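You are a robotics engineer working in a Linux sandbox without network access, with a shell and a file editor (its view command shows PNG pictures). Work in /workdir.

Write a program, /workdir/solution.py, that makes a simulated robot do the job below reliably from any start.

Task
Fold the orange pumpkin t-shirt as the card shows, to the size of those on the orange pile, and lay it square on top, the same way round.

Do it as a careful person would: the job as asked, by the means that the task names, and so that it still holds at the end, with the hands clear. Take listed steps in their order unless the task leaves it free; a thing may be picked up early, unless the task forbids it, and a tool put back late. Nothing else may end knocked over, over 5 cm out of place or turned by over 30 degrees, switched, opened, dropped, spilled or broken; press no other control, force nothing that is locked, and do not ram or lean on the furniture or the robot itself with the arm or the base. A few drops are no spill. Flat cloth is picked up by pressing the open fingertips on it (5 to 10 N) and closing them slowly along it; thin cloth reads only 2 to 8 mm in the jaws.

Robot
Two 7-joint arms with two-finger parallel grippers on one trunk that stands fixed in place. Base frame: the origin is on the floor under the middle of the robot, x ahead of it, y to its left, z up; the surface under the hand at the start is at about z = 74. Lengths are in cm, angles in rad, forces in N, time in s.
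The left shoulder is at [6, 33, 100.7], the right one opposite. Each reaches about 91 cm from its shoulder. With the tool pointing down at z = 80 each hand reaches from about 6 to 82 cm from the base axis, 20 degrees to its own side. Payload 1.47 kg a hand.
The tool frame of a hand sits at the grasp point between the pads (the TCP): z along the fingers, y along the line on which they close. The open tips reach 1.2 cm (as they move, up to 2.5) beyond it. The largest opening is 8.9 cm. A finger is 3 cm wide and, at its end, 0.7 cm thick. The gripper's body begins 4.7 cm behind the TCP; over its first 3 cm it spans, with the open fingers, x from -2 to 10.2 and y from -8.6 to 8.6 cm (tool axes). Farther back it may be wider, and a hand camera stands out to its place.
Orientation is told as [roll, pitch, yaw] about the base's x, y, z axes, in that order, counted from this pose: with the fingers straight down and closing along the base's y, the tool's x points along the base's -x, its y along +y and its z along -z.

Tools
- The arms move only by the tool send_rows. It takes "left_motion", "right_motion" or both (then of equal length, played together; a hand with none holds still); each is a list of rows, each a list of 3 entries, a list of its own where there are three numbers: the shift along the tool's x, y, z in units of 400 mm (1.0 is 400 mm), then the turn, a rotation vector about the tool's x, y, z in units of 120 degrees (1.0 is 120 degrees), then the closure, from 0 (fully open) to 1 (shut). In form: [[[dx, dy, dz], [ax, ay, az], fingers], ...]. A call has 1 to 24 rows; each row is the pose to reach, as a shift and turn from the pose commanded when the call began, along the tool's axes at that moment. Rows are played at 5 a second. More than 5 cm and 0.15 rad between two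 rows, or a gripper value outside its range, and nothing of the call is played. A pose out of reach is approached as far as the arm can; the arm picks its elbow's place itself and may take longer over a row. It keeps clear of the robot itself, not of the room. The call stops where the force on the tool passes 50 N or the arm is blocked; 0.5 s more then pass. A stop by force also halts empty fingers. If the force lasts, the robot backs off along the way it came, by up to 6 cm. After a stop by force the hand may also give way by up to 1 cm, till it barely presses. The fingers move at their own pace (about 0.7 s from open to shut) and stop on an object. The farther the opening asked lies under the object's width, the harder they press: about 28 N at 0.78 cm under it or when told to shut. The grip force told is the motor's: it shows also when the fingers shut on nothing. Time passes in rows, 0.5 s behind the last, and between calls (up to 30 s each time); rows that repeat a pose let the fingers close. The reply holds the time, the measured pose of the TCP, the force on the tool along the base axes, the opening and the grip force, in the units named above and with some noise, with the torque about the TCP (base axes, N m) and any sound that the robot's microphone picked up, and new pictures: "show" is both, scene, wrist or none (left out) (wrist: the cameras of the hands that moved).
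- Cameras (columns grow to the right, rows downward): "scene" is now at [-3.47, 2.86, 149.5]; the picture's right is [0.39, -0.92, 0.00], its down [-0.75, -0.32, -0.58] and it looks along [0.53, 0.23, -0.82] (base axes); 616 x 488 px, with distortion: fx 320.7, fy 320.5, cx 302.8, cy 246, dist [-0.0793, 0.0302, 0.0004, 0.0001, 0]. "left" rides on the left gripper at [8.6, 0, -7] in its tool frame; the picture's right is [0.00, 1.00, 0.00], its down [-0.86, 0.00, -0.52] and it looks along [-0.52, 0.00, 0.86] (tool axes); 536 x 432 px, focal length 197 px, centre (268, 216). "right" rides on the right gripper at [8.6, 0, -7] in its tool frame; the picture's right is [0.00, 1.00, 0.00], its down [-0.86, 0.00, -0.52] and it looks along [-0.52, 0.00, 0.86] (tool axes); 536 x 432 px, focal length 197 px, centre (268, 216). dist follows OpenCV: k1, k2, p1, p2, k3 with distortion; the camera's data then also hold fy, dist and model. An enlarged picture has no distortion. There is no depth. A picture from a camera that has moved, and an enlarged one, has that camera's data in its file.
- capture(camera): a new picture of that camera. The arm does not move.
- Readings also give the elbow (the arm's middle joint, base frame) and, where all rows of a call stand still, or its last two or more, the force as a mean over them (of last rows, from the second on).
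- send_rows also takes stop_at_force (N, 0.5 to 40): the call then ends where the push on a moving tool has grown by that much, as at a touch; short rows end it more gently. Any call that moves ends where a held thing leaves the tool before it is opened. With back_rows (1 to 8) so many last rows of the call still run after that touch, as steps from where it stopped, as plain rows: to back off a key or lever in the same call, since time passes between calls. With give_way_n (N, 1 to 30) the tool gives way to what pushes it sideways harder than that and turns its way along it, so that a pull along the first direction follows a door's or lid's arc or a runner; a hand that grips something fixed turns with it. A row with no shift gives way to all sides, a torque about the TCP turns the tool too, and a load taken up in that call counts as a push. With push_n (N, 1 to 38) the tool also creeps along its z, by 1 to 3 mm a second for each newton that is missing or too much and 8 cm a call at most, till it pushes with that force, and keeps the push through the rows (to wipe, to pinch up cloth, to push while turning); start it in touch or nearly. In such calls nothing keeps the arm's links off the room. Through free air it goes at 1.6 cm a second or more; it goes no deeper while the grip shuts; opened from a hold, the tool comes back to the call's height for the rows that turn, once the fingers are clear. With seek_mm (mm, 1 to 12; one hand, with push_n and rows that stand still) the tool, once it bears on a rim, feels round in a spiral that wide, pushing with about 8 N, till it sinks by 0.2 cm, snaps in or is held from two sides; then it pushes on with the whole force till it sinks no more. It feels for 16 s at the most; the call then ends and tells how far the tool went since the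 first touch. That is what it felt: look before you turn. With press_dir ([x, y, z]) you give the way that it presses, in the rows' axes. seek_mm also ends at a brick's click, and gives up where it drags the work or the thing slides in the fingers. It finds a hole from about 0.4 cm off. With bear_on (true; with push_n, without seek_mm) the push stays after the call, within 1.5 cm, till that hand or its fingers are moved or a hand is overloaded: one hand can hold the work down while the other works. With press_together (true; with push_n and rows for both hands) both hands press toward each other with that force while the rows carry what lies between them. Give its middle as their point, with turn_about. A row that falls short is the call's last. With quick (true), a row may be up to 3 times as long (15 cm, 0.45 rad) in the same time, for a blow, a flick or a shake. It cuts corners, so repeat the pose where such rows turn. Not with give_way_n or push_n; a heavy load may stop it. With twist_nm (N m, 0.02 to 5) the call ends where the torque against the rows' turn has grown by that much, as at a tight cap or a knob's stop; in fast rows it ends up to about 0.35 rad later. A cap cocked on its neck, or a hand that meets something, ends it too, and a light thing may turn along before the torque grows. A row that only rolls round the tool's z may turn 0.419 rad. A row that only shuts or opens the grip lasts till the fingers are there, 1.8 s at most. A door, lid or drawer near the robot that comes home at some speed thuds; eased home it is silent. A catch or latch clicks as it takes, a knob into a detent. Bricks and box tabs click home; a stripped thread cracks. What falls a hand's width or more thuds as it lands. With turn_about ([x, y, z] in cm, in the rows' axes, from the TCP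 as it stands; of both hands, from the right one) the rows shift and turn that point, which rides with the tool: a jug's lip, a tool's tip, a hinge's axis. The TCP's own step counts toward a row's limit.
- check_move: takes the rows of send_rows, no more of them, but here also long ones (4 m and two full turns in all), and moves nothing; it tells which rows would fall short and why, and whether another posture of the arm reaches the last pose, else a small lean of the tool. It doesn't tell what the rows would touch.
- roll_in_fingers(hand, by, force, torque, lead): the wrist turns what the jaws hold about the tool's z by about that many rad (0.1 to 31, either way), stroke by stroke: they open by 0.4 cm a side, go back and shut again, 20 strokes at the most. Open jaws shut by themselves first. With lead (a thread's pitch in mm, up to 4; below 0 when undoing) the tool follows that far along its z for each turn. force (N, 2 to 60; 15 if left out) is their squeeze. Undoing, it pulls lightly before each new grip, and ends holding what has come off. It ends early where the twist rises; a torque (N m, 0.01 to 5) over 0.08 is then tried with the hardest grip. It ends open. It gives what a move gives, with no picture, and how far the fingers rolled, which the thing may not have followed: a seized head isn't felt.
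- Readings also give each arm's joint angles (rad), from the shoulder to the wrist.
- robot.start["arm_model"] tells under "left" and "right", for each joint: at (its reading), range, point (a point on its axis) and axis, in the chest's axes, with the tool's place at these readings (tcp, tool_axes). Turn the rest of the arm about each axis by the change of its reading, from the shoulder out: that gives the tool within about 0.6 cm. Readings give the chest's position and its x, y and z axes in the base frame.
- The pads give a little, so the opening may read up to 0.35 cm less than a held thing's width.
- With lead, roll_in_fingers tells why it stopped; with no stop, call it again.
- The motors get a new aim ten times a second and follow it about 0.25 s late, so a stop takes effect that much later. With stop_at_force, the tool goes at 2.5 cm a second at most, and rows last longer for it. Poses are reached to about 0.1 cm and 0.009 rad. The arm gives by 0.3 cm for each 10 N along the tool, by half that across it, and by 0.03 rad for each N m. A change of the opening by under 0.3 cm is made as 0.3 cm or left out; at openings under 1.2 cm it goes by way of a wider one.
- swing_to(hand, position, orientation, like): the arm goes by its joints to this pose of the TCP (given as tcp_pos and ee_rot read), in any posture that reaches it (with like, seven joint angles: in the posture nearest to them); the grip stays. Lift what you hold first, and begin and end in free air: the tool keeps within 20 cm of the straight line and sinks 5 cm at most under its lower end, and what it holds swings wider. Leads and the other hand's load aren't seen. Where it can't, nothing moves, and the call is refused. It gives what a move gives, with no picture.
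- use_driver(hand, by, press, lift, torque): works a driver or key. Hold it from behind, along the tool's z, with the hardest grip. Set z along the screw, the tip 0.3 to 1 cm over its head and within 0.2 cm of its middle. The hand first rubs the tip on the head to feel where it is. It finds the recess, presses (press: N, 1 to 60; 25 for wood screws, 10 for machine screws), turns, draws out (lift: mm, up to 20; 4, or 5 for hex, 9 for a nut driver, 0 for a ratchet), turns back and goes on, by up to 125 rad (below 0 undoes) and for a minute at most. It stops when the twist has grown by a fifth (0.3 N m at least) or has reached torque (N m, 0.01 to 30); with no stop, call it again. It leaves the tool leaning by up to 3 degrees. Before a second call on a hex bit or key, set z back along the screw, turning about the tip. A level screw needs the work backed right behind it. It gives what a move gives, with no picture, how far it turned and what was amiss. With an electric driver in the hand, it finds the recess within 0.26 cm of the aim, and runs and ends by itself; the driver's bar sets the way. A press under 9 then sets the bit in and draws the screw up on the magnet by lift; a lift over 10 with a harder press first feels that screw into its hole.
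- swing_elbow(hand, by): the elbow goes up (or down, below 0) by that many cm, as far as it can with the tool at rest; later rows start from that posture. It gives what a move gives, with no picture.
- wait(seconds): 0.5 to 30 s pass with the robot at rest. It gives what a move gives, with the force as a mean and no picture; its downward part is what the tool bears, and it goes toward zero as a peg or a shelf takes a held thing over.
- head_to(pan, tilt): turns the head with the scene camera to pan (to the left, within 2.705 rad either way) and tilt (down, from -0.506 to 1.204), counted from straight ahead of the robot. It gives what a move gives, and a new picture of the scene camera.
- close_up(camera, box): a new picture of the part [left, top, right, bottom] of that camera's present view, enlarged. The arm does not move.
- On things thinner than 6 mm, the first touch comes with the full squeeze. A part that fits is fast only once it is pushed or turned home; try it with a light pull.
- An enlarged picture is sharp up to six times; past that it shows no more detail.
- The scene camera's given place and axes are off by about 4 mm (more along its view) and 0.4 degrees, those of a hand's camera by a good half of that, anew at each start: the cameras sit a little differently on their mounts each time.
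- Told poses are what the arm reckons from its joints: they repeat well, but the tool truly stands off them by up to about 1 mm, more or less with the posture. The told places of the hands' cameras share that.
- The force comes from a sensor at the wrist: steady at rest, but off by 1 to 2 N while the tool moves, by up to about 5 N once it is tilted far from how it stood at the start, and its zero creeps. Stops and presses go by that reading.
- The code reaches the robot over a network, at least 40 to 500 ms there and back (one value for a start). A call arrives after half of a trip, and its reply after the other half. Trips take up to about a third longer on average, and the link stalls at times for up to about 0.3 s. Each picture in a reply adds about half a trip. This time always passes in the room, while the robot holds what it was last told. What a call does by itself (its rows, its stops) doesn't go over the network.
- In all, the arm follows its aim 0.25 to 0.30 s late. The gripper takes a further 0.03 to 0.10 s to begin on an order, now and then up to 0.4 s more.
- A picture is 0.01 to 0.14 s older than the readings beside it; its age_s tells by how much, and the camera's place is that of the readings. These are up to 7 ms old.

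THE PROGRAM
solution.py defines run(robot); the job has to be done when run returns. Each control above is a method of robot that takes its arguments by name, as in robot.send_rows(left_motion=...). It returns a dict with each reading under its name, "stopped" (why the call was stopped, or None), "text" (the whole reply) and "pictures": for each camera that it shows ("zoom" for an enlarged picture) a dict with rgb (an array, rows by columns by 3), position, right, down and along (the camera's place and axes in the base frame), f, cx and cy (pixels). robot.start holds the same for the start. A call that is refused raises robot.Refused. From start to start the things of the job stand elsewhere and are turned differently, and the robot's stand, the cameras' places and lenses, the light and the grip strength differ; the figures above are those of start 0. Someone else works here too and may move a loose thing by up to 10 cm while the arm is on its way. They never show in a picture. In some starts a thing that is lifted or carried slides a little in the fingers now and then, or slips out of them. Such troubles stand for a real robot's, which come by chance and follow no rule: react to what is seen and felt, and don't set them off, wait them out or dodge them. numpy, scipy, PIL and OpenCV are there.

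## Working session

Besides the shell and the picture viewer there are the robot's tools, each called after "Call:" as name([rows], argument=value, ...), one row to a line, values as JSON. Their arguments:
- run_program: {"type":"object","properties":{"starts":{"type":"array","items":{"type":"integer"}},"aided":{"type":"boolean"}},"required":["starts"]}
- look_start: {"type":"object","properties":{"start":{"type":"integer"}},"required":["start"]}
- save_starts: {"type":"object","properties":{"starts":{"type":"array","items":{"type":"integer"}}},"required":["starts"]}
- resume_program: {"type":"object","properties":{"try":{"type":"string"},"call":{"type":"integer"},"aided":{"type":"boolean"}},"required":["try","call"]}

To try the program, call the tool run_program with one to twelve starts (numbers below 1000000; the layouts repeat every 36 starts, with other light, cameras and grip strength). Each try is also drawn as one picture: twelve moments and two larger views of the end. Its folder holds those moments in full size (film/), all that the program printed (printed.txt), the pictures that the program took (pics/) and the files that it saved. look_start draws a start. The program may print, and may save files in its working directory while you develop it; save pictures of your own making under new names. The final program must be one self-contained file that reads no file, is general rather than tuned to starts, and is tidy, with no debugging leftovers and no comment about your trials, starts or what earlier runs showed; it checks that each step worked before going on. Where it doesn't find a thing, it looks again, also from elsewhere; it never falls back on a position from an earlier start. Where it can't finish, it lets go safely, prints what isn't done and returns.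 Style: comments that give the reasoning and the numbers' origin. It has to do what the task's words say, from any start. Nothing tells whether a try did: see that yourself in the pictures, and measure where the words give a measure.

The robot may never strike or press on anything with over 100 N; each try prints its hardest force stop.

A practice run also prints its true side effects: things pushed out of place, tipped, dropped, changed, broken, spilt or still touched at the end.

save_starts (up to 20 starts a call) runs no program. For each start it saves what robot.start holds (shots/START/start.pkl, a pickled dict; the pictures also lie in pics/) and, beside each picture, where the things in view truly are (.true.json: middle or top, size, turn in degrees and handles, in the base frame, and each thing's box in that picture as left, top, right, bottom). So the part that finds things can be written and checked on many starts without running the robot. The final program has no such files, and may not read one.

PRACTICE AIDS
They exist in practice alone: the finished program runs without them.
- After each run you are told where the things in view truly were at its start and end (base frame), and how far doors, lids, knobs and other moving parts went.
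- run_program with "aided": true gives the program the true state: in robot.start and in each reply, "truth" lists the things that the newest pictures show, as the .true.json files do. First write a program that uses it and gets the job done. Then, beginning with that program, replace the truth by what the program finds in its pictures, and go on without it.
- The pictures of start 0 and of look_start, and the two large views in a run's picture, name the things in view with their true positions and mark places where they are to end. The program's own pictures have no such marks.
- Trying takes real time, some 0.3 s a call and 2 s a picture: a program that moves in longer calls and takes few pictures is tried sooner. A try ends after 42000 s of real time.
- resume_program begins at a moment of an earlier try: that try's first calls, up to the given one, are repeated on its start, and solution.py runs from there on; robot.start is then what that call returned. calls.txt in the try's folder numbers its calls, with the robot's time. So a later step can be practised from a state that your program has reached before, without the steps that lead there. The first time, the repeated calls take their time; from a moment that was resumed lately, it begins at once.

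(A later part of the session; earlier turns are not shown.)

Call:
run_program(starts=[72,73,74,76,77,82,117,124], aided=true)

```text
start 72: the program ran to its end; ended at 341 s after 188 calls; force stops 0; side effects: none; picture: runs/037_start72/film.png
truly, at the start (base frame, cm): orange pumpkin t-shirt middle [53.3, 29.8, 74.2], its own corners (two of the hem, then the upper outer ends) [[32.2, 44.1, 74.2], [33.4, 14.0, 74.2], [64.2, 7.2, 74.3], [62.5, 53.2, 74.3]], the middle of its top edge [71.3, 30.5, 74.2], 100% lying open; fudge bar middle [44.5, -12.5, 75.1], turned -4.0 degrees; orange treat box left inner wall middle [45.0, -24.2, 74.1], turned to 0.0 degrees (shut 90.0, open 0.0); folded pumpkin t-shirt middle [45.6, 66.3, 77.0], turned -87.0 degrees; orange treat box left wall top middle [45.0, -26.9, 74.1], turned to 0.0 degrees (shut 90.0, open 0.0); folded pumpkin t-shirt middle [45.2, 65.6, 75.0], turned -90.0 degrees; orange treat box left outer wall middle [45.0, -29.7, 74.1], turned to -0.0 degrees (shut 90.0, open 0.0); orange treat box left back ear middle [52.6, -30.2, 74.1], turned to 0.0 degrees (shut 90.0, open 0.0); orange treat box left front ear middle [37.4, -30.2, 74.1], turned to -0.0 degrees (shut 90.0, open 0.0); orange treat box left lid wing middle [60.4, -31.5, 74.1], turned to 0.0 degrees (shut 90.0, open 0.0)
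truly, at the end (base frame, cm): orange pumpkin t-shirt middle [45.0, 67.0, 79.2], its own corners (two of the hem, then the upper outer ends) [[54.8, 67.6, 78.8], [54.0, 65.8, 79.5], [49.8, 69.8, 79.3], [45.9, 63.6, 79.4]], the middle of its top edge [54.4, 69.3, 79.6], 27% lying open; orange treat box left front ear middle [37.4, -30.2, 74.1], turned to -0.0 degrees (shut 90.0, open 0.0); orange treat box left wall top middle [45.0, -26.9, 74.1], turned to 0.0 degrees (shut 90.0, open 0.0); orange treat box left inner wall middle [45.0, -24.2, 74.1], turned to 0.0 degrees (shut 90.0, open 0.0); orange treat box left outer wall middle [45.0, -29.7, 74.1], turned to -0.0 degrees (shut 90.0, open 0.0); orange treat box front wall middle [37.3, -41.0, 74.1], turned to 0.0 degrees (shut 90.0, open 0.0); fudge bar middle [44.5, -12.5, 75.1], turned -4.0 degrees; orange treat box middle [45.0, -41.0, 74.1], turned -90.0 degrees; orange treat box left back ear middle [52.6, -30.2, 74.1], turned to 0.0 degrees (shut 90.0, open 0.0); folded pumpkin t-shirt middle [46.5, 66.6, 77.0], turned -89.0 degrees; orange treat box back wall middle [52.7, -41.0, 74.1], turned to -0.0 degrees (shut 90.0, open 0.0); folded pumpkin t-shirt middle [46.0, 66.0, 75.0], turned -92.0 degrees; orange treat box right front ear middle [37.4, -51.8, 74.1], turned to -0.0 degrees (shut 90.0, open 0.0); orange treat box left lid wing middle [60.4, -31.5, 74.1], turned to 0.0 degrees (shut 90.0, open 0.0); orange treat box right outer wall middle [45.0, -52.3, 74.1], turned to -0.0 degrees (shut 90.0, open 0.0); orange treat box lid middle [60.2, -41.0, 74.1], turned to -0.0 degrees (shut 90.0, open 0.0)
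truly, parts that move: orange treat box left inner wall turns from 90 (shut) to 0 (open) degrees: 0 at the start, 0 to 0 on the way, 0 at the end; orange treat box left wall top turns from 90 (shut) to 0 (open) degrees: 0 at the start, 0 to 0 on the way, 0 at the end; orange treat box left outer wall turns from 90 (shut) to 0 (open) degrees: -0 at the start, -0 to -0 on the way, -0 at the end; orange treat box left back ear turns from 90 (shut) to 0 (open) degrees: 0 at the start, 0 to 0 on the way, 0 at the end; orange treat box left front ear turns from 90 (shut) to 0 (open) degrees: -0 at the start, -0 to -0 on the way, -0 at the end; orange treat box left lid wing turns from 90 (shut) to 0 (open) degrees: 0 at the start, 0 to 0 on the way, 0 at the end; orange treat box back wall turns from 90 (shut) to 0 (open) degrees: -0 at the start, -0 to -0 on the way, -0 at the end; orange treat box front wall turns from 90 (shut) to 0 (open) degrees: 0 at the start, 0 to 0 on the way, 0 at the end
The stack measures 17.2 x 19.3 cm; its edges are within 1.0 cm of the pile's.

start 73: the program ran to its end; ended at 398 s after 206 calls; force stops 0; side effects: none; picture: runs/037_start73/film.png
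truly, at the start (base frame, cm): orange pumpkin t-shirt middle [60.7, 35.1, 74.2], its own corners (two of the hem, then the upper outer ends) [[39.4, 49.0, 74.2], [41.1, 19.0, 74.2], [72.0, 12.7, 74.3], [69.5, 58.7, 74.3]], the middle of its top edge [78.7, 36.1, 74.2], 100% lying open; fudge bar middle [49.5, -7.5, 75.1], turned -4.0 degrees; orange treat box left inner wall middle [50.0, -19.2, 74.1], turned to 0.0 degrees (shut 90.0, open 0.0); orange treat box left wall top middle [50.0, -21.9, 74.1], turned to 0.0 degrees (shut 90.0, open 0.0); folded pumpkin t-shirt middle [51.5, 70.1, 77.0], turned -90.0 degrees; orange treat box left outer wall middle [50.0, -24.7, 74.1], turned to -0.0 degrees (shut 90.0, open 0.0); folded pumpkin t-shirt middle [51.0, 69.4, 75.0], turned -93.0 degrees; orange treat box left back ear middle [57.6, -25.2, 74.1], turned to 0.0 degrees (shut 90.0, open 0.0); orange treat box left front ear middle [42.4, -25.2, 74.1], turned to -0.0 degrees (shut 90.0, open 0.0); orange treat box left lid wing middle [65.4, -26.5, 74.1], turned to 0.0 degrees (shut 90.0, open 0.0)
truly, at the end (base frame, cm): orange pumpkin t-shirt middle [50.7, 70.0, 79.2], its own corners (two of the hem, then the upper outer ends) [[59.4, 72.0, 78.8], [57.4, 67.3, 78.8], [55.8, 73.3, 79.6], [52.3, 65.2, 79.8]], the middle of its top edge [61.1, 70.4, 78.2], 27% lying open; orange treat box left front ear middle [42.4, -25.2, 74.1], turned to -0.0 degrees (shut 90.0, open 0.0); orange treat box front wall middle [42.3, -36.0, 74.1], turned to 0.0 degrees (shut 90.0, open 0.0); orange treat box left outer wall middle [50.0, -24.7, 74.1], turned to -0.0 degrees (shut 90.0, open 0.0); orange treat box left wall top middle [50.0, -21.9, 74.1], turned to 0.0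 degrees (shut 90.0, open 0.0); orange treat box left inner wall middle [50.0, -19.2, 74.1], turned to 0.0 degrees (shut 90.0, open 0.0); orange treat box middle [50.0, -36.0, 74.1], turned -90.0 degrees; folded pumpkin t-shirt middle [51.3, 70.1, 77.0], turned -91.0 degrees; orange treat box right front ear middle [42.4, -46.8, 74.1], turned to -0.0 degrees (shut 90.0, open 0.0); orange treat box left back ear middle [57.6, -25.2, 74.1], turned to 0.0 degrees (shut 90.0, open 0.0); folded pumpkin t-shirt middle [50.8, 69.5, 75.0], turned -94.0 degrees; fudge bar middle [49.5, -7.5, 75.1], turned -4.0 degrees; orange treat box back wall middle [57.7, -36.0, 74.1], turned to -0.0 degrees (shut 90.0, open 0.0); orange treat box right outer wall middle [50.0, -47.3, 74.1], turned to -0.0 degrees (shut 90.0, open 0.0); orange treat box right wall top middle [50.0, -50.1, 74.1], turned to 0.0 degrees (shut 90.0, open 0.0); orange treat box right inner wall middle [50.0, -52.8, 74.1], turned to 0.0 degrees (shut 90.0, open 0.0)
truly, parts that move: orange treat box left inner wall turns from 90 (shut) to 0 (open) degrees: 0 at the start, 0 to 0 on the way, 0 at the end; orange treat box left wall top turns from 90 (shut) to 0 (open) degrees: 0 at the start, 0 to 0 on the way, 0 at the end; orange treat box left outer wall turns from 90 (shut) to 0 (open) degrees: -0 at the start, -0 to -0 on the way, -0 at the end; orange treat box left back ear turns from 90 (shut) to 0 (open) degrees: 0 at the start, 0 to 0 on the way, 0 at the end; orange treat box left front ear turns from 90 (shut) to 0 (open) degrees: -0 at the start, -0 to -0 on the way, -0 at the end; orange treat box left lid wing turns from 90 (shut) to 0 (open) degrees: 0 at the start, 0 to 0 on the way, 0 at the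 end; orange treat box back wall turns from 90 (shut) to 0 (open) degrees: -0 at the start, -0 to -0 on the way, -0 at the end; orange treat box front wall turns from 90 (shut) to 0 (open) degrees: 0 at the start, 0 to 0 on the way, 0 at the end
Looking again, as the right hand fell short.
Looking again, as the right hand fell short.
The stack measures 16.4 x 20.2 cm; its edges are within 1.4 cm of the pile's.

start 74: the program ran to its end; ended at 399 s after 189 calls; force stops 0; side effects: none; picture: runs/037_start74/film.png
truly, at the start (base frame, cm): orange pumpkin t-shirt middle [51.3, 28.9, 74.2], its own corners (two of the hem, then the upper outer ends) [[30.1, 43.0, 74.2], [31.5, 12.9, 74.2], [62.4, 6.4, 74.3], [60.3, 52.4, 74.3]], the middle of its top edge [69.3, 29.8, 74.2], 100% lying open; fudge bar middle [44.5, -12.5, 75.1], turned -4.0 degrees; folded pumpkin t-shirt middle [45.6, 65.3, 77.0], turned -99.0 degrees; folded pumpkin t-shirt middle [44.8, 64.7, 75.0], turned -102.0 degrees; orange treat box left inner wall middle [45.0, -24.2, 74.1], turned to 0.0 degrees (shut 90.0, open 0.0); orange treat box left wall top middle [45.0, -26.9, 74.1], turned to 0.0 degrees (shut 90.0, open 0.0); orange treat box left outer wall middle [45.0, -29.7, 74.1], turned to -0.0 degrees (shut 90.0, open 0.0); orange treat box left back ear middle [52.6, -30.3, 74.1], turned to 0.0 degrees (shut 90.0, open 0.0); orange treat box left front ear middle [37.4, -30.3, 74.1], turned to -0.0 degrees (shut 90.0, open 0.0)
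truly, at the end (base frame, cm): orange pumpkin t-shirt middle [44.5, 64.6, 79.1], its own corners (two of the hem, then the upper outer ends) [[53.6, 70.1, 78.2], [52.6, 60.8, 78.6], [48.9, 69.4, 79.8], [45.4, 61.0, 79.0]], the middle of its top edge [54.8, 63.6, 78.2], 29% lying open; orange treat box left front ear middle [37.4, -30.3, 74.1], turned to -0.0 degrees (shut 90.0, open 0.0); orange treat box left wall top middle [45.0, -26.9, 74.1], turned to 0.0 degrees (shut 90.0, open 0.0); orange treat box left outer wall middle [45.0, -29.7, 74.1], turned to -0.0 degrees (shut 90.0, open 0.0); orange treat box left inner wall middle [45.0, -24.2, 74.1], turned to 0.0 degrees (shut 90.0, open 0.0); orange treat box front wall middle [37.3, -41.0, 74.1], turned to 0.0 degrees (shut 90.0, open 0.0); fudge bar middle [44.5, -12.5, 75.1], turned -4.0 degrees; orange treat box middle [45.0, -41.0, 74.1], turned -90.0 degrees; orange treat box left back ear middle [52.6, -30.3, 74.1], turned to 0.0 degrees (shut 90.0, open 0.0); folded pumpkin t-shirt middle [45.2, 64.8, 77.0], turned -94.0 degrees; orange treat box back wall middle [52.7, -41.0, 74.1], turned to -0.0 degrees (shut 90.0, open 0.0); folded pumpkin t-shirt middle [44.6, 64.3, 75.0], turned -96.0 degrees; orange treat box right front ear middle [37.4, -51.8, 74.1], turned to -0.0 degrees (shut 90.0, open 0.0); orange treat box left lid wing middle [60.4, -31.6, 74.1], turned to 0.0 degrees (shut 90.0, open 0.0); orange treat box right outer wall middle [45.0, -52.3, 74.1], turned to -0.0 degrees (shut 90.0, open 0.0); orange treat box lid middle [60.2, -41.0, 74.1], turned to -0.0 degrees (shut 90.0, open 0.0)
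truly, parts that move: orange treat box left inner wall turns from 90 (shut) to 0 (open) degrees: 0 at the start, 0 to 0 on the way, 0 at the end; orange treat box left wall top turns from 90 (shut) to 0 (open) degrees: 0 at the start, 0 to 0 on the way, 0 at the end; orange treat box left outer wall turns from 90 (shut) to 0 (open) degrees: -0 at the start, -0 to -0 on the way, -0 at the end; orange treat box left back ear turns from 90 (shut) to 0 (open) degrees: 0 at the start, 0 to 0 on the way, 0 at the end; orange treat box left front ear turns from 90 (shut) to 0 (open) degrees: -0 at the start, -0 to -0 on the way, -0 at the end; orange treat box left lid wing turns from 90 (shut) to 0 (open) degrees: 0 at the start, 0 to 0 on the way, 0 at the end; orange treat box back wall turns from 90 (shut) to 0 (open) degrees: -0 at the start, -0 to -0 on the way, -0 at the end; orange treat box front wall turns from 90 (shut) to 0 (open) degrees: 0 at the start, 0 to 0 on the way, 0 at the end
The stack measures 17.1 x 19.6 cm; its edges are within 1.0 cm of the pile's.

start 76: the program ran to its end; ended at 65 s after 39 calls; force stops 0; side effects: none; picture: runs/037_start76/film.png
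truly, at the start (base frame, cm): orange pumpkin t-shirt middle [57.8, 29.9, 74.2], its own corners (two of the hem, then the upper outer ends) [[36.1, 43.2, 74.2], [38.6, 13.2, 74.2], [69.8, 7.9, 74.3], [65.9, 53.7, 74.3]], the middle of its top edge [75.7, 31.5, 74.2], 100% lying open; fudge bar middle [49.5, -12.5, 75.1], turned -4.0 degrees; orange treat box left inner wall middle [50.0, -24.2, 74.1], turned to 0.0 degrees (shut 90.0, open 0.0); orange treat box left wall top middle [50.0, -26.9, 74.1], turned to 0.0 degrees (shut 90.0, open 0.0); folded pumpkin t-shirt middle [49.5, 63.8, 77.0], turned -91.0 degrees; folded pumpkin t-shirt middle [48.9, 63.2, 75.0], turned -94.0 degrees; orange treat box left outer wall middle [50.0, -29.7, 74.1], turned to -0.0 degrees (shut 90.0, open 0.0); orange treat box left front ear middle [42.4, -30.3, 74.1], turned to -0.0 degrees (shut 90.0, open 0.0)
truly, at the end (base frame, cm): orange pumpkin t-shirt middle [54.4, 17.6, 74.4], its own corners (two of the hem, then the upper outer ends) [[58.6, -4.6, 74.2], [35.5, 3.0, 75.5], [38.7, 32.1, 76.3], [77.0, 18.1, 74.1]], the middle of its top edge [60.1, 34.2, 74.2], 97% lying open; orange treat box left front ear middle [42.4, -30.3, 74.1], turned to -0.0 degrees (shut 90.0, open 0.0); orange treat box left wall top middle [50.0, -26.9, 74.1], turned to 0.0 degrees (shut 90.0, open 0.0); orange treat box left outer wall middle [50.0, -29.7, 74.1], turned to -0.0 degrees (shut 90.0, open 0.0); orange treat box left inner wall middle [50.0, -24.2, 74.1], turned to 0.0 degrees (shut 90.0, open 0.0); orange treat box front wall middle [42.3, -41.0, 74.1], turned to 0.0 degrees (shut 90.0, open 0.0); fudge bar middle [49.5, -12.5, 75.1], turned -4.0 degrees; orange treat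 box middle [50.0, -41.0, 74.1], turned -90.0 degrees; orange treat box left back ear middle [57.6, -30.3, 74.1], turned to 0.0 degrees (shut 90.0, open 0.0); orange treat box right front ear middle [42.4, -51.8, 74.1], turned to -0.0 degrees (shut 90.0, open 0.0); orange treat box back wall middle [57.7, -41.0, 74.1], turned to -0.0 degrees (shut 90.0, open 0.0); orange treat box right outer wall middle [50.0, -52.3, 74.1], turned to -0.0 degrees (shut 90.0, open 0.0); orange treat box left lid wing middle [65.4, -31.6, 74.1], turned to 0.0 degrees (shut 90.0, open 0.0); orange treat box right wall top middle [50.0, -55.1, 74.1], turned to 0.0 degrees (shut 90.0, open 0.0); orange treat box lid middle [65.2, -41.0, 74.1], turned to -0.0 degrees (shut 90.0, open 0.0); orange treat box right back ear middle [57.6, -51.8, 74.1], turned to 0.0 degrees (shut 90.0, open 0.0)
truly, parts that move: orange treat box left inner wall turns from 90 (shut) to 0 (open) degrees: 0 at the start, 0 to 0 on the way, 0 at the end; orange treat box left wall top turns from 90 (shut) to 0 (open) degrees: 0 at the start, 0 to 0 on the way, 0 at the end; orange treat box left outer wall turns from 90 (shut) to 0 (open) degrees: -0 at the start, -0 to -0 on the way, -0 at the end; orange treat box left front ear turns from 90 (shut) to 0 (open) degrees: -0 at the start, -0 to -0 on the way, -0 at the end; orange treat box left back ear turns from 90 (shut) to 0 (open) degrees: 0 at the start, 0 to 0 on the way, 0 at the end; orange treat box left lid wing turns from 90 (shut) to 0 (open) degrees: 0 at the start, 0 to 0 on the way, 0 at the end; orange treat box front wall turns from 90 (shut) to 0 (open) degrees: 0 at the start, 0 to 0 on the way, 0 at the end; orange treat box back wall turns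 from 90 (shut) to 0 (open) degrees: -0 at the start, -0 to -0 on the way, -0 at the end
Looking again, as the shirt does not lie in any shape of the card.
Not done: the shirt does not lie folded and square on the pile, as the shirt does not lie in any shape of the card.

start 77: the program ran to its end; ended at 371 s after 189 calls; force stops 0; side effects: none; picture: runs/037_start77/film.png
truly, at the start (base frame, cm): orange pumpkin t-shirt middle [54.1, 39.8, 74.2], its own corners (two of the hem, then the upper outer ends) [[33.0, 54.0, 74.2], [34.2, 23.9, 74.2], [65.1, 17.2, 74.3], [63.2, 63.2, 74.3]], the middle of its top edge [72.1, 40.6, 74.2], 100% lying open; fudge bar middle [44.5, -2.5, 75.1], turned -4.0 degrees; orange treat box left inner wall middle [45.0, -14.2, 74.1], turned to 0.0 degrees (shut 90.0, open 0.0); orange treat box left wall top middle [45.0, -16.9, 74.1], turned to 0.0 degrees (shut 90.0, open 0.0); orange treat box left outer wall middle [45.0, -19.7, 74.1], turned to -0.0 degrees (shut 90.0, open 0.0); orange treat box left back ear middle [52.6, -20.3, 74.1], turned to 0.0 degrees (shut 90.0, open 0.0); orange treat box left front ear middle [37.4, -20.3, 74.1], turned to -0.0 degrees (shut 90.0, open 0.0); orange treat box left lid wing middle [60.4, -21.6, 74.1], turned to 0.0 degrees (shut 90.0, open 0.0)
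truly, at the end (base frame, cm): orange pumpkin t-shirt middle [49.3, 76.5, 79.2], its own corners (two of the hem, then the upper outer ends) [[59.0, 79.5, 78.6], [58.9, 73.4, 78.7], [51.7, 81.8, 79.5], [52.4, 71.2, 79.0]], the middle of its top edge [59.2, 76.8, 78.6], 27% lying open; orange treat box front wall middle [37.3, -31.0, 74.1], turned to 0.0 degrees (shut 90.0, open 0.0); orange treat box left front ear middle [37.4, -20.3, 74.1], turned to -0.0 degrees (shut 90.0, open 0.0); orange treat box middle [45.0, -31.0, 74.1], turned -90.0 degrees; orange treat box left outer wall middle [45.0, -19.7, 74.1], turned to -0.0 degrees (shut 90.0, open 0.0); orange treat box left wall top middle [45.0, -16.9, 74.1], turned to 0.0 degrees (shut 90.0, open 0.0); orange treat box right front ear middle [37.4, -41.8, 74.1], turned to -0.0 degrees (shut 90.0, open 0.0); orange treat box left inner wall middle [45.0, -14.2, 74.1], turned to 0.0 degrees (shut 90.0, open 0.0); orange treat box back wall middle [52.7, -31.0, 74.1], turned to -0.0 degrees (shut 90.0, open 0.0); orange treat box right outer wall middle [45.0, -42.3, 74.1], turned to -0.0 degrees (shut 90.0, open 0.0); orange treat box left back ear middle [52.6, -20.3, 74.1], turned to 0.0 degrees (shut 90.0, open 0.0); folded pumpkin t-shirt middle [50.0, 76.6, 77.0], turned -87.0 degrees; orange treat box right wall top middle [45.0, -45.1, 74.1], turned to 0.0 degrees (shut 90.0, open 0.0); folded pumpkin t-shirt middle [49.6, 76.0, 75.0], turned -90.0 degrees; orange treat box right back ear middle [52.6, -41.8, 74.1], turned to 0.0 degrees (shut 90.0, open 0.0); orange treat box right inner wall middle [45.0, -47.8, 74.1], turned to 0.0 degrees (shut 90.0, open 0.0)
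truly, parts that move: orange treat box left inner wall turns from 90 (shut) to 0 (open) degrees: 0 at the start, 0 to 0 on the way, 0 at the end; orange treat box left wall top turns from 90 (shut) to 0 (open) degrees: 0 at the start, 0 to 0 on the way, 0 at the end; orange treat box left outer wall turns from 90 (shut) to 0 (open) degrees: -0 at the start, -0 to -0 on the way, -0 at the end; orange treat box left back ear turns from 90 (shut) to 0 (open) degrees: 0 at the start, 0 to 0 on the way, 0 at the end; orange treat box left front ear turns from 90 (shut) to 0 (open) degrees: -0 at the start, -0 to -0 on the way, -0 at the end; orange treat box left lid wing turns from 90 (shut) to 0 (open) degrees: 0 at the start, 0 to 0 on the way, 0 at the end; orange treat box back wall turns from 90 (shut) to 0 (open) degrees: -0 at the start, -0 to -0 on the way, -0 at the end; orange treat box front wall turns from 90 (shut) to 0 (open) degrees: 0 at the start, 0 to 0 on the way, 0 at the end
The stack measures 16.4 x 19.8 cm; its edges are within 1.0 cm of the pile's.

start 82: the program ran to its end; ended at 63 s after 39 calls; force stops 0; side effects: none; picture: runs/037_start82/film.png
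truly, at the start (base frame, cm): orange pumpkin t-shirt middle [49.6, 37.9, 74.2], its own corners (two of the hem, then the upper outer ends) [[27.4, 50.3, 74.2], [31.0, 20.5, 74.2], [62.4, 16.2, 74.3], [56.8, 61.9, 74.3]], the middle of its top edge [67.5, 40.0, 74.2], 100% lying open; fudge bar middle [39.5, -2.5, 75.1], turned -4.0 degrees; orange treat box left inner wall middle [40.0, -14.2, 74.1], turned to 0.0 degrees (shut 90.0, open 0.0); orange treat box left wall top middle [40.0, -16.9, 74.1], turned to 0.0 degrees (shut 90.0, open 0.0); orange treat box left back ear middle [47.6, -20.2, 74.1], turned to 0.0 degrees (shut 90.0, open 0.0); orange treat box left outer wall middle [40.0, -19.7, 74.1], turned to -0.0 degrees (shut 90.0, open 0.0); orange treat box left lid wing middle [55.4, -21.5, 74.1], turned to 0.0 degrees (shut 90.0, open 0.0); orange treat box left front ear middle [32.4, -20.2, 74.1], turned to -0.0 degrees (shut 90.0, open 0.0)
truly, at the end (base frame, cm): orange pumpkin t-shirt middle [44.8, 27.2, 74.4], its own corners (two of the hem, then the upper outer ends) [[50.5, 3.8, 74.2], [26.0, 12.8, 75.4], [29.0, 41.6, 76.4], [68.6, 28.3, 74.1]], the middle of its top edge [50.6, 43.8, 74.2], 99% lying open; orange treat box front wall middle [32.3, -31.0, 74.1], turned to 0.0 degrees (shut 90.0, open 0.0); orange treat box middle [40.0, -31.0, 74.1], turned -90.0 degrees; orange treat box left front ear middle [32.4, -20.2, 74.1], turned to -0.0 degrees (shut 90.0, open 0.0); orange treat box left outer wall middle [40.0, -19.7, 74.1], turned to -0.0 degrees (shut 90.0, open 0.0); orange treat box left wall top middle [40.0, -16.9, 74.1], turned to 0.0 degrees (shut 90.0, open 0.0); orange treat box back wall middle [47.7, -31.0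, 74.1], turned to -0.0 degrees (shut 90.0, open 0.0); orange treat box left inner wall middle [40.0, -14.2, 74.1], turned to 0.0 degrees (shut 90.0, open 0.0); orange treat box left back ear middle [47.6, -20.2, 74.1], turned to 0.0 degrees (shut 90.0, open 0.0); orange treat box right front ear middle [32.4, -41.8, 74.1], turned to -0.0 degrees (shut 90.0, open 0.0); orange treat box right outer wall middle [40.0, -42.3, 74.1], turned to -0.0 degrees (shut 90.0, open 0.0); orange treat box right wall top middle [40.0, -45.1, 74.1], turned to 0.0 degrees (shut 90.0, open 0.0); orange treat box right back ear middle [47.6, -41.8, 74.1], turned to 0.0 degrees (shut 90.0, open 0.0); orange treat box lid middle [55.2, -31.0, 74.1], turned to -0.0 degrees (shut 90.0, open 0.0); orange treat box left lid wing middle [55.4, -21.5, 74.1], turned to 0.0 degrees (shut 90.0, open 0.0); orange treat box right inner wall middle [40.0, -47.8, 74.1], turned to 0.0 degrees (shut 90.0, open 0.0)
truly, parts that move: orange treat box left inner wall turns from 90 (shut) to 0 (open) degrees: 0 at the start, 0 to 0 on the way, 0 at the end; orange treat box left wall top turns from 90 (shut) to 0 (open) degrees: 0 at the start, 0 to 0 on the way, 0 at the end; orange treat box left back ear turns from 90 (shut) to 0 (open) degrees: 0 at the start, 0 to 0 on the way, 0 at the end; orange treat box left outer wall turns from 90 (shut) to 0 (open) degrees: -0 at the start, -0 to -0 on the way, -0 at the end; orange treat box left lid wing turns from 90 (shut) to 0 (open) degrees: 0 at the start, 0 to 0 on the way, 0 at the end; orange treat box left front ear turns from 90 (shut) to 0 (open) degrees: -0 at the start, -0 to -0 on the way, -0 at the end; orange treat box back wall turns from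 90 (shut) to 0 (open) degrees: -0 at the start, -0 to -0 on the way, -0 at the end; orange treat box lid turns from 90 (shut) to 0 (open) degrees: -0 at the start, -0 to -0 on the way, -0 at the end
Looking again, as the shirt does not lie in any shape of the card.
Not done: the shirt does not lie folded and square on the pile, as the shirt does not lie in any shape of the card.

start 117: the program ran to its end; ended at 360 s after 187 calls; force stops 0; side effects: none; picture: runs/037_start117/film.png
truly, at the start (base frame, cm): orange pumpkin t-shirt middle [53.4, 29.9, 74.2], its own corners (two of the hem, then the upper outer ends) [[32.2, 43.9, 74.2], [33.7, 13.8, 74.2], [64.6, 7.4, 74.3], [62.3, 53.4, 74.3]], the middle of its top edge [71.4, 30.8, 74.2], 100% lying open; fudge bar middle [44.5, -7.5, 75.1], turned -4.0 degrees; orange treat box left inner wall middle [45.0, -19.2, 74.1], turned to 0.0 degrees (shut 90.0, open 0.0); orange treat box left wall top middle [45.0, -21.9, 74.1], turned to 0.0 degrees (shut 90.0, open 0.0); orange treat box left outer wall middle [45.0, -24.7, 74.1], turned to -0.0 degrees (shut 90.0, open 0.0); orange treat box left back ear middle [52.6, -25.3, 74.1], turned to 0.0 degrees (shut 90.0, open 0.0); orange treat box left front ear middle [37.4, -25.3, 74.1], turned to -0.0 degrees (shut 90.0, open 0.0); folded pumpkin t-shirt middle [49.9, 72.5, 77.0], turned -86.0 degrees; folded pumpkin t-shirt middle [49.5, 71.8, 75.0], turned -89.0 degrees; orange treat box left lid wing middle [60.4, -26.6, 74.1], turned to 0.0 degrees (shut 90.0, open 0.0); orange treat box middle [45.0, -36.0, 74.1], turned -90.0 degrees; orange treat box back wall middle [52.7, -36.0, 74.1], turned to -0.0 degrees (shut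 90.0, open 0.0)
truly, at the end (base frame, cm): orange pumpkin t-shirt middle [49.3, 72.2, 79.3], its own corners (two of the hem, then the upper outer ends) [[58.4, 75.8, 78.6], [58.2, 68.8, 78.7], [54.0, 76.7, 80.0], [52.1, 70.3, 79.9]], the middle of its top edge [59.5, 72.4, 78.2], 27% lying open; orange treat box left front ear middle [37.4, -25.3, 74.1], turned to -0.0 degrees (shut 90.0, open 0.0); orange treat box front wall middle [37.3, -36.0, 74.1], turned to 0.0 degrees (shut 90.0, open 0.0); orange treat box left outer wall middle [45.0, -24.7, 74.1], turned to -0.0 degrees (shut 90.0, open 0.0); orange treat box left wall top middle [45.0, -21.9, 74.1], turned to 0.0 degrees (shut 90.0, open 0.0); orange treat box left inner wall middle [45.0, -19.2, 74.1], turned to 0.0 degrees (shut 90.0, open 0.0); orange treat box middle [45.0, -36.0, 74.1], turned -90.0 degrees; orange treat box left back ear middle [52.6, -25.3, 74.1], turned to 0.0 degrees (shut 90.0, open 0.0); orange treat box back wall middle [52.7, -36.0, 74.1], turned to -0.0 degrees (shut 90.0, open 0.0); orange treat box right front ear middle [37.4, -46.8, 74.1], turned to -0.0 degrees (shut 90.0, open 0.0); folded pumpkin t-shirt middle [50.3, 72.5, 77.0], turned -86.0 degrees; fudge bar middle [44.5, -7.5, 75.1], turned -4.0 degrees; orange treat box right outer wall middle [45.0, -47.3, 74.1], turned to -0.0 degrees (shut 90.0, open 0.0); folded pumpkin t-shirt middle [49.8, 71.9, 75.0], turned -89.0 degrees; orange treat box right wall top middle [45.0, -50.1, 74.1], turned to 0.0 degrees (shut 90.0, open 0.0); orange treat box left lid wing middle [60.4, -26.6, 74.1], turned to 0.0 degrees (shut 90.0, open 0.0)
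truly, parts that move: orange treat box left inner wall turns from 90 (shut) to 0 (open) degrees: 0 at the start, 0 to 0 on the way, 0 at the end; orange treat box left wall top turns from 90 (shut) to 0 (open) degrees: 0 at the start, 0 to 0 on the way, 0 at the end; orange treat box left outer wall turns from 90 (shut) to 0 (open) degrees: -0 at the start, -0 to -0 on the way, -0 at the end; orange treat box left back ear turns from 90 (shut) to 0 (open) degrees: 0 at the start, 0 to 0 on the way, 0 at the end; orange treat box left front ear turns from 90 (shut) to 0 (open) degrees: -0 at the start, -0 to -0 on the way, -0 at the end; orange treat box left lid wing turns from 90 (shut) to 0 (open) degrees: 0 at the start, 0 to 0 on the way, 0 at the end; orange treat box back wall turns from 90 (shut) to 0 (open) degrees: -0 at the start, -0 to -0 on the way, -0 at the end; orange treat box front wall turns from 90 (shut) to 0 (open) degrees: 0 at the start, 0 to 0 on the way, 0 at the end
The stack measures 16.4 x 19.4 cm; its edges are within 0.6 cm of the pile's.

start 124: the program ran to its end; ended at 368 s after 189 calls; force stops 0; side effects: none; picture: runs/037_start124/film.png
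truly, at the start (base frame, cm): orange pumpkin t-shirt middle [55.1, 26.1, 74.2], its own corners (two of the hem, then the upper outer ends) [[33.9, 40.3, 74.2], [35.3, 10.2, 74.2], [66.2, 3.6, 74.3], [64.2, 49.6, 74.3]], the middle of its top edge [73.1, 26.9, 74.2], 100% lying open; fudge bar middle [44.5, -12.5, 75.1], turned -4.0 degrees; orange treat box left inner wall middle [45.0, -24.2, 74.1], turned to 0.0 degrees (shut 90.0, open 0.0); folded pumpkin t-shirt middle [47.2, 64.8, 77.0], turned -94.0 degrees; folded pumpkin t-shirt middle [46.5, 64.1, 75.0], turned -97.0 degrees; orange treat box left wall top middle [45.0, -26.9, 74.1], turned to 0.0 degrees (shut 90.0, open 0.0); orange treat box left outer wall middle [45.0, -29.7, 74.1], turned to -0.0 degrees (shut 90.0, open 0.0); orange treat box left back ear middle [52.6, -30.2, 74.1], turned to 0.0 degrees (shut 90.0, open 0.0); orange treat box left front ear middle [37.4, -30.2, 74.1], turned to -0.0 degrees (shut 90.0, open 0.0); orange treat box left lid wing middle [60.4, -31.5, 74.1], turned to 0.0 degrees (shut 90.0, open 0.0)
truly, at the end (base frame, cm): orange pumpkin t-shirt middle [46.5, 64.7, 79.2], its own corners (two of the hem, then the upper outer ends) [[55.7, 66.3, 79.0], [55.6, 60.0, 78.2], [50.1, 68.5, 79.7], [47.2, 60.3, 79.0]], the middle of its top edge [56.7, 63.9, 78.4], 27% lying open; orange treat box left front ear middle [37.4, -30.2, 74.1], turned to -0.0 degrees (shut 90.0, open 0.0); orange treat box left wall top middle [45.0, -26.9, 74.1], turned to 0.0 degrees (shut 90.0, open 0.0); orange treat box left inner wall middle [45.0, -24.2, 74.1], turned to 0.0 degrees (shut 90.0, open 0.0); orange treat box left outer wall middle [45.0, -29.7, 74.1], turned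 to -0.0 degrees (shut 90.0, open 0.0); orange treat box front wall middle [37.3, -41.0, 74.1], turned to 0.0 degrees (shut 90.0, open 0.0); fudge bar middle [44.5, -12.5, 75.1], turned -4.0 degrees; orange treat box middle [45.0, -41.0, 74.1], turned -90.0 degrees; orange treat box left back ear middle [52.6, -30.2, 74.1], turned to 0.0 degrees (shut 90.0, open 0.0); folded pumpkin t-shirt middle [47.7, 64.8, 77.0], turned -94.0 degrees; orange treat box back wall middle [52.7, -41.0, 74.1], turned to -0.0 degrees (shut 90.0, open 0.0); folded pumpkin t-shirt middle [47.1, 64.2, 75.0], turned -97.0 degrees; orange treat box right front ear middle [37.4, -51.8, 74.1], turned to -0.0 degrees (shut 90.0, open 0.0); orange treat box left lid wing middle [60.4, -31.5, 74.1], turned to 0.0 degrees (shut 90.0, open 0.0); orange treat box right outer wall middle [45.0, -52.3, 74.1], turned to -0.0 degrees (shut 90.0, open 0.0); orange treat box lid middle [60.2, -41.0, 74.1], turned to -0.0 degrees (shut 90.0, open 0.0)
truly, parts that move: orange treat box left inner wall turns from 90 (shut) to 0 (open) degrees: 0 at the start, 0 to 0 on the way, 0 at the end; orange treat box left wall top turns from 90 (shut) to 0 (open) degrees: 0 at the start, 0 to 0 on the way, 0 at the end; orange treat box left outer wall turns from 90 (shut) to 0 (open) degrees: -0 at the start, -0 to -0 on the way, -0 at the end; orange treat box left back ear turns from 90 (shut) to 0 (open) degrees: 0 at the start, 0 to 0 on the way, 0 at the end; orange treat box left front ear turns from 90 (shut) to 0 (open) degrees: -0 at the start, -0 to -0 on the way, -0 at the end; orange treat box left lid wing turns from 90 (shut) to 0 (open) degrees: 0 at the start, 0 to 0 on the way, 0 at the end; orange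 treat box back wall turns from 90 (shut) to 0 (open) degrees: -0 at the start, -0 to -0 on the way, -0 at the end; orange treat box front wall turns from 90 (shut) to 0 (open) degrees: 0 at the start, 0 to 0 on the way, 0 at the end
The stack measures 16.6 x 19.6 cm; its edges are within 0.8 cm of the pile's.
```

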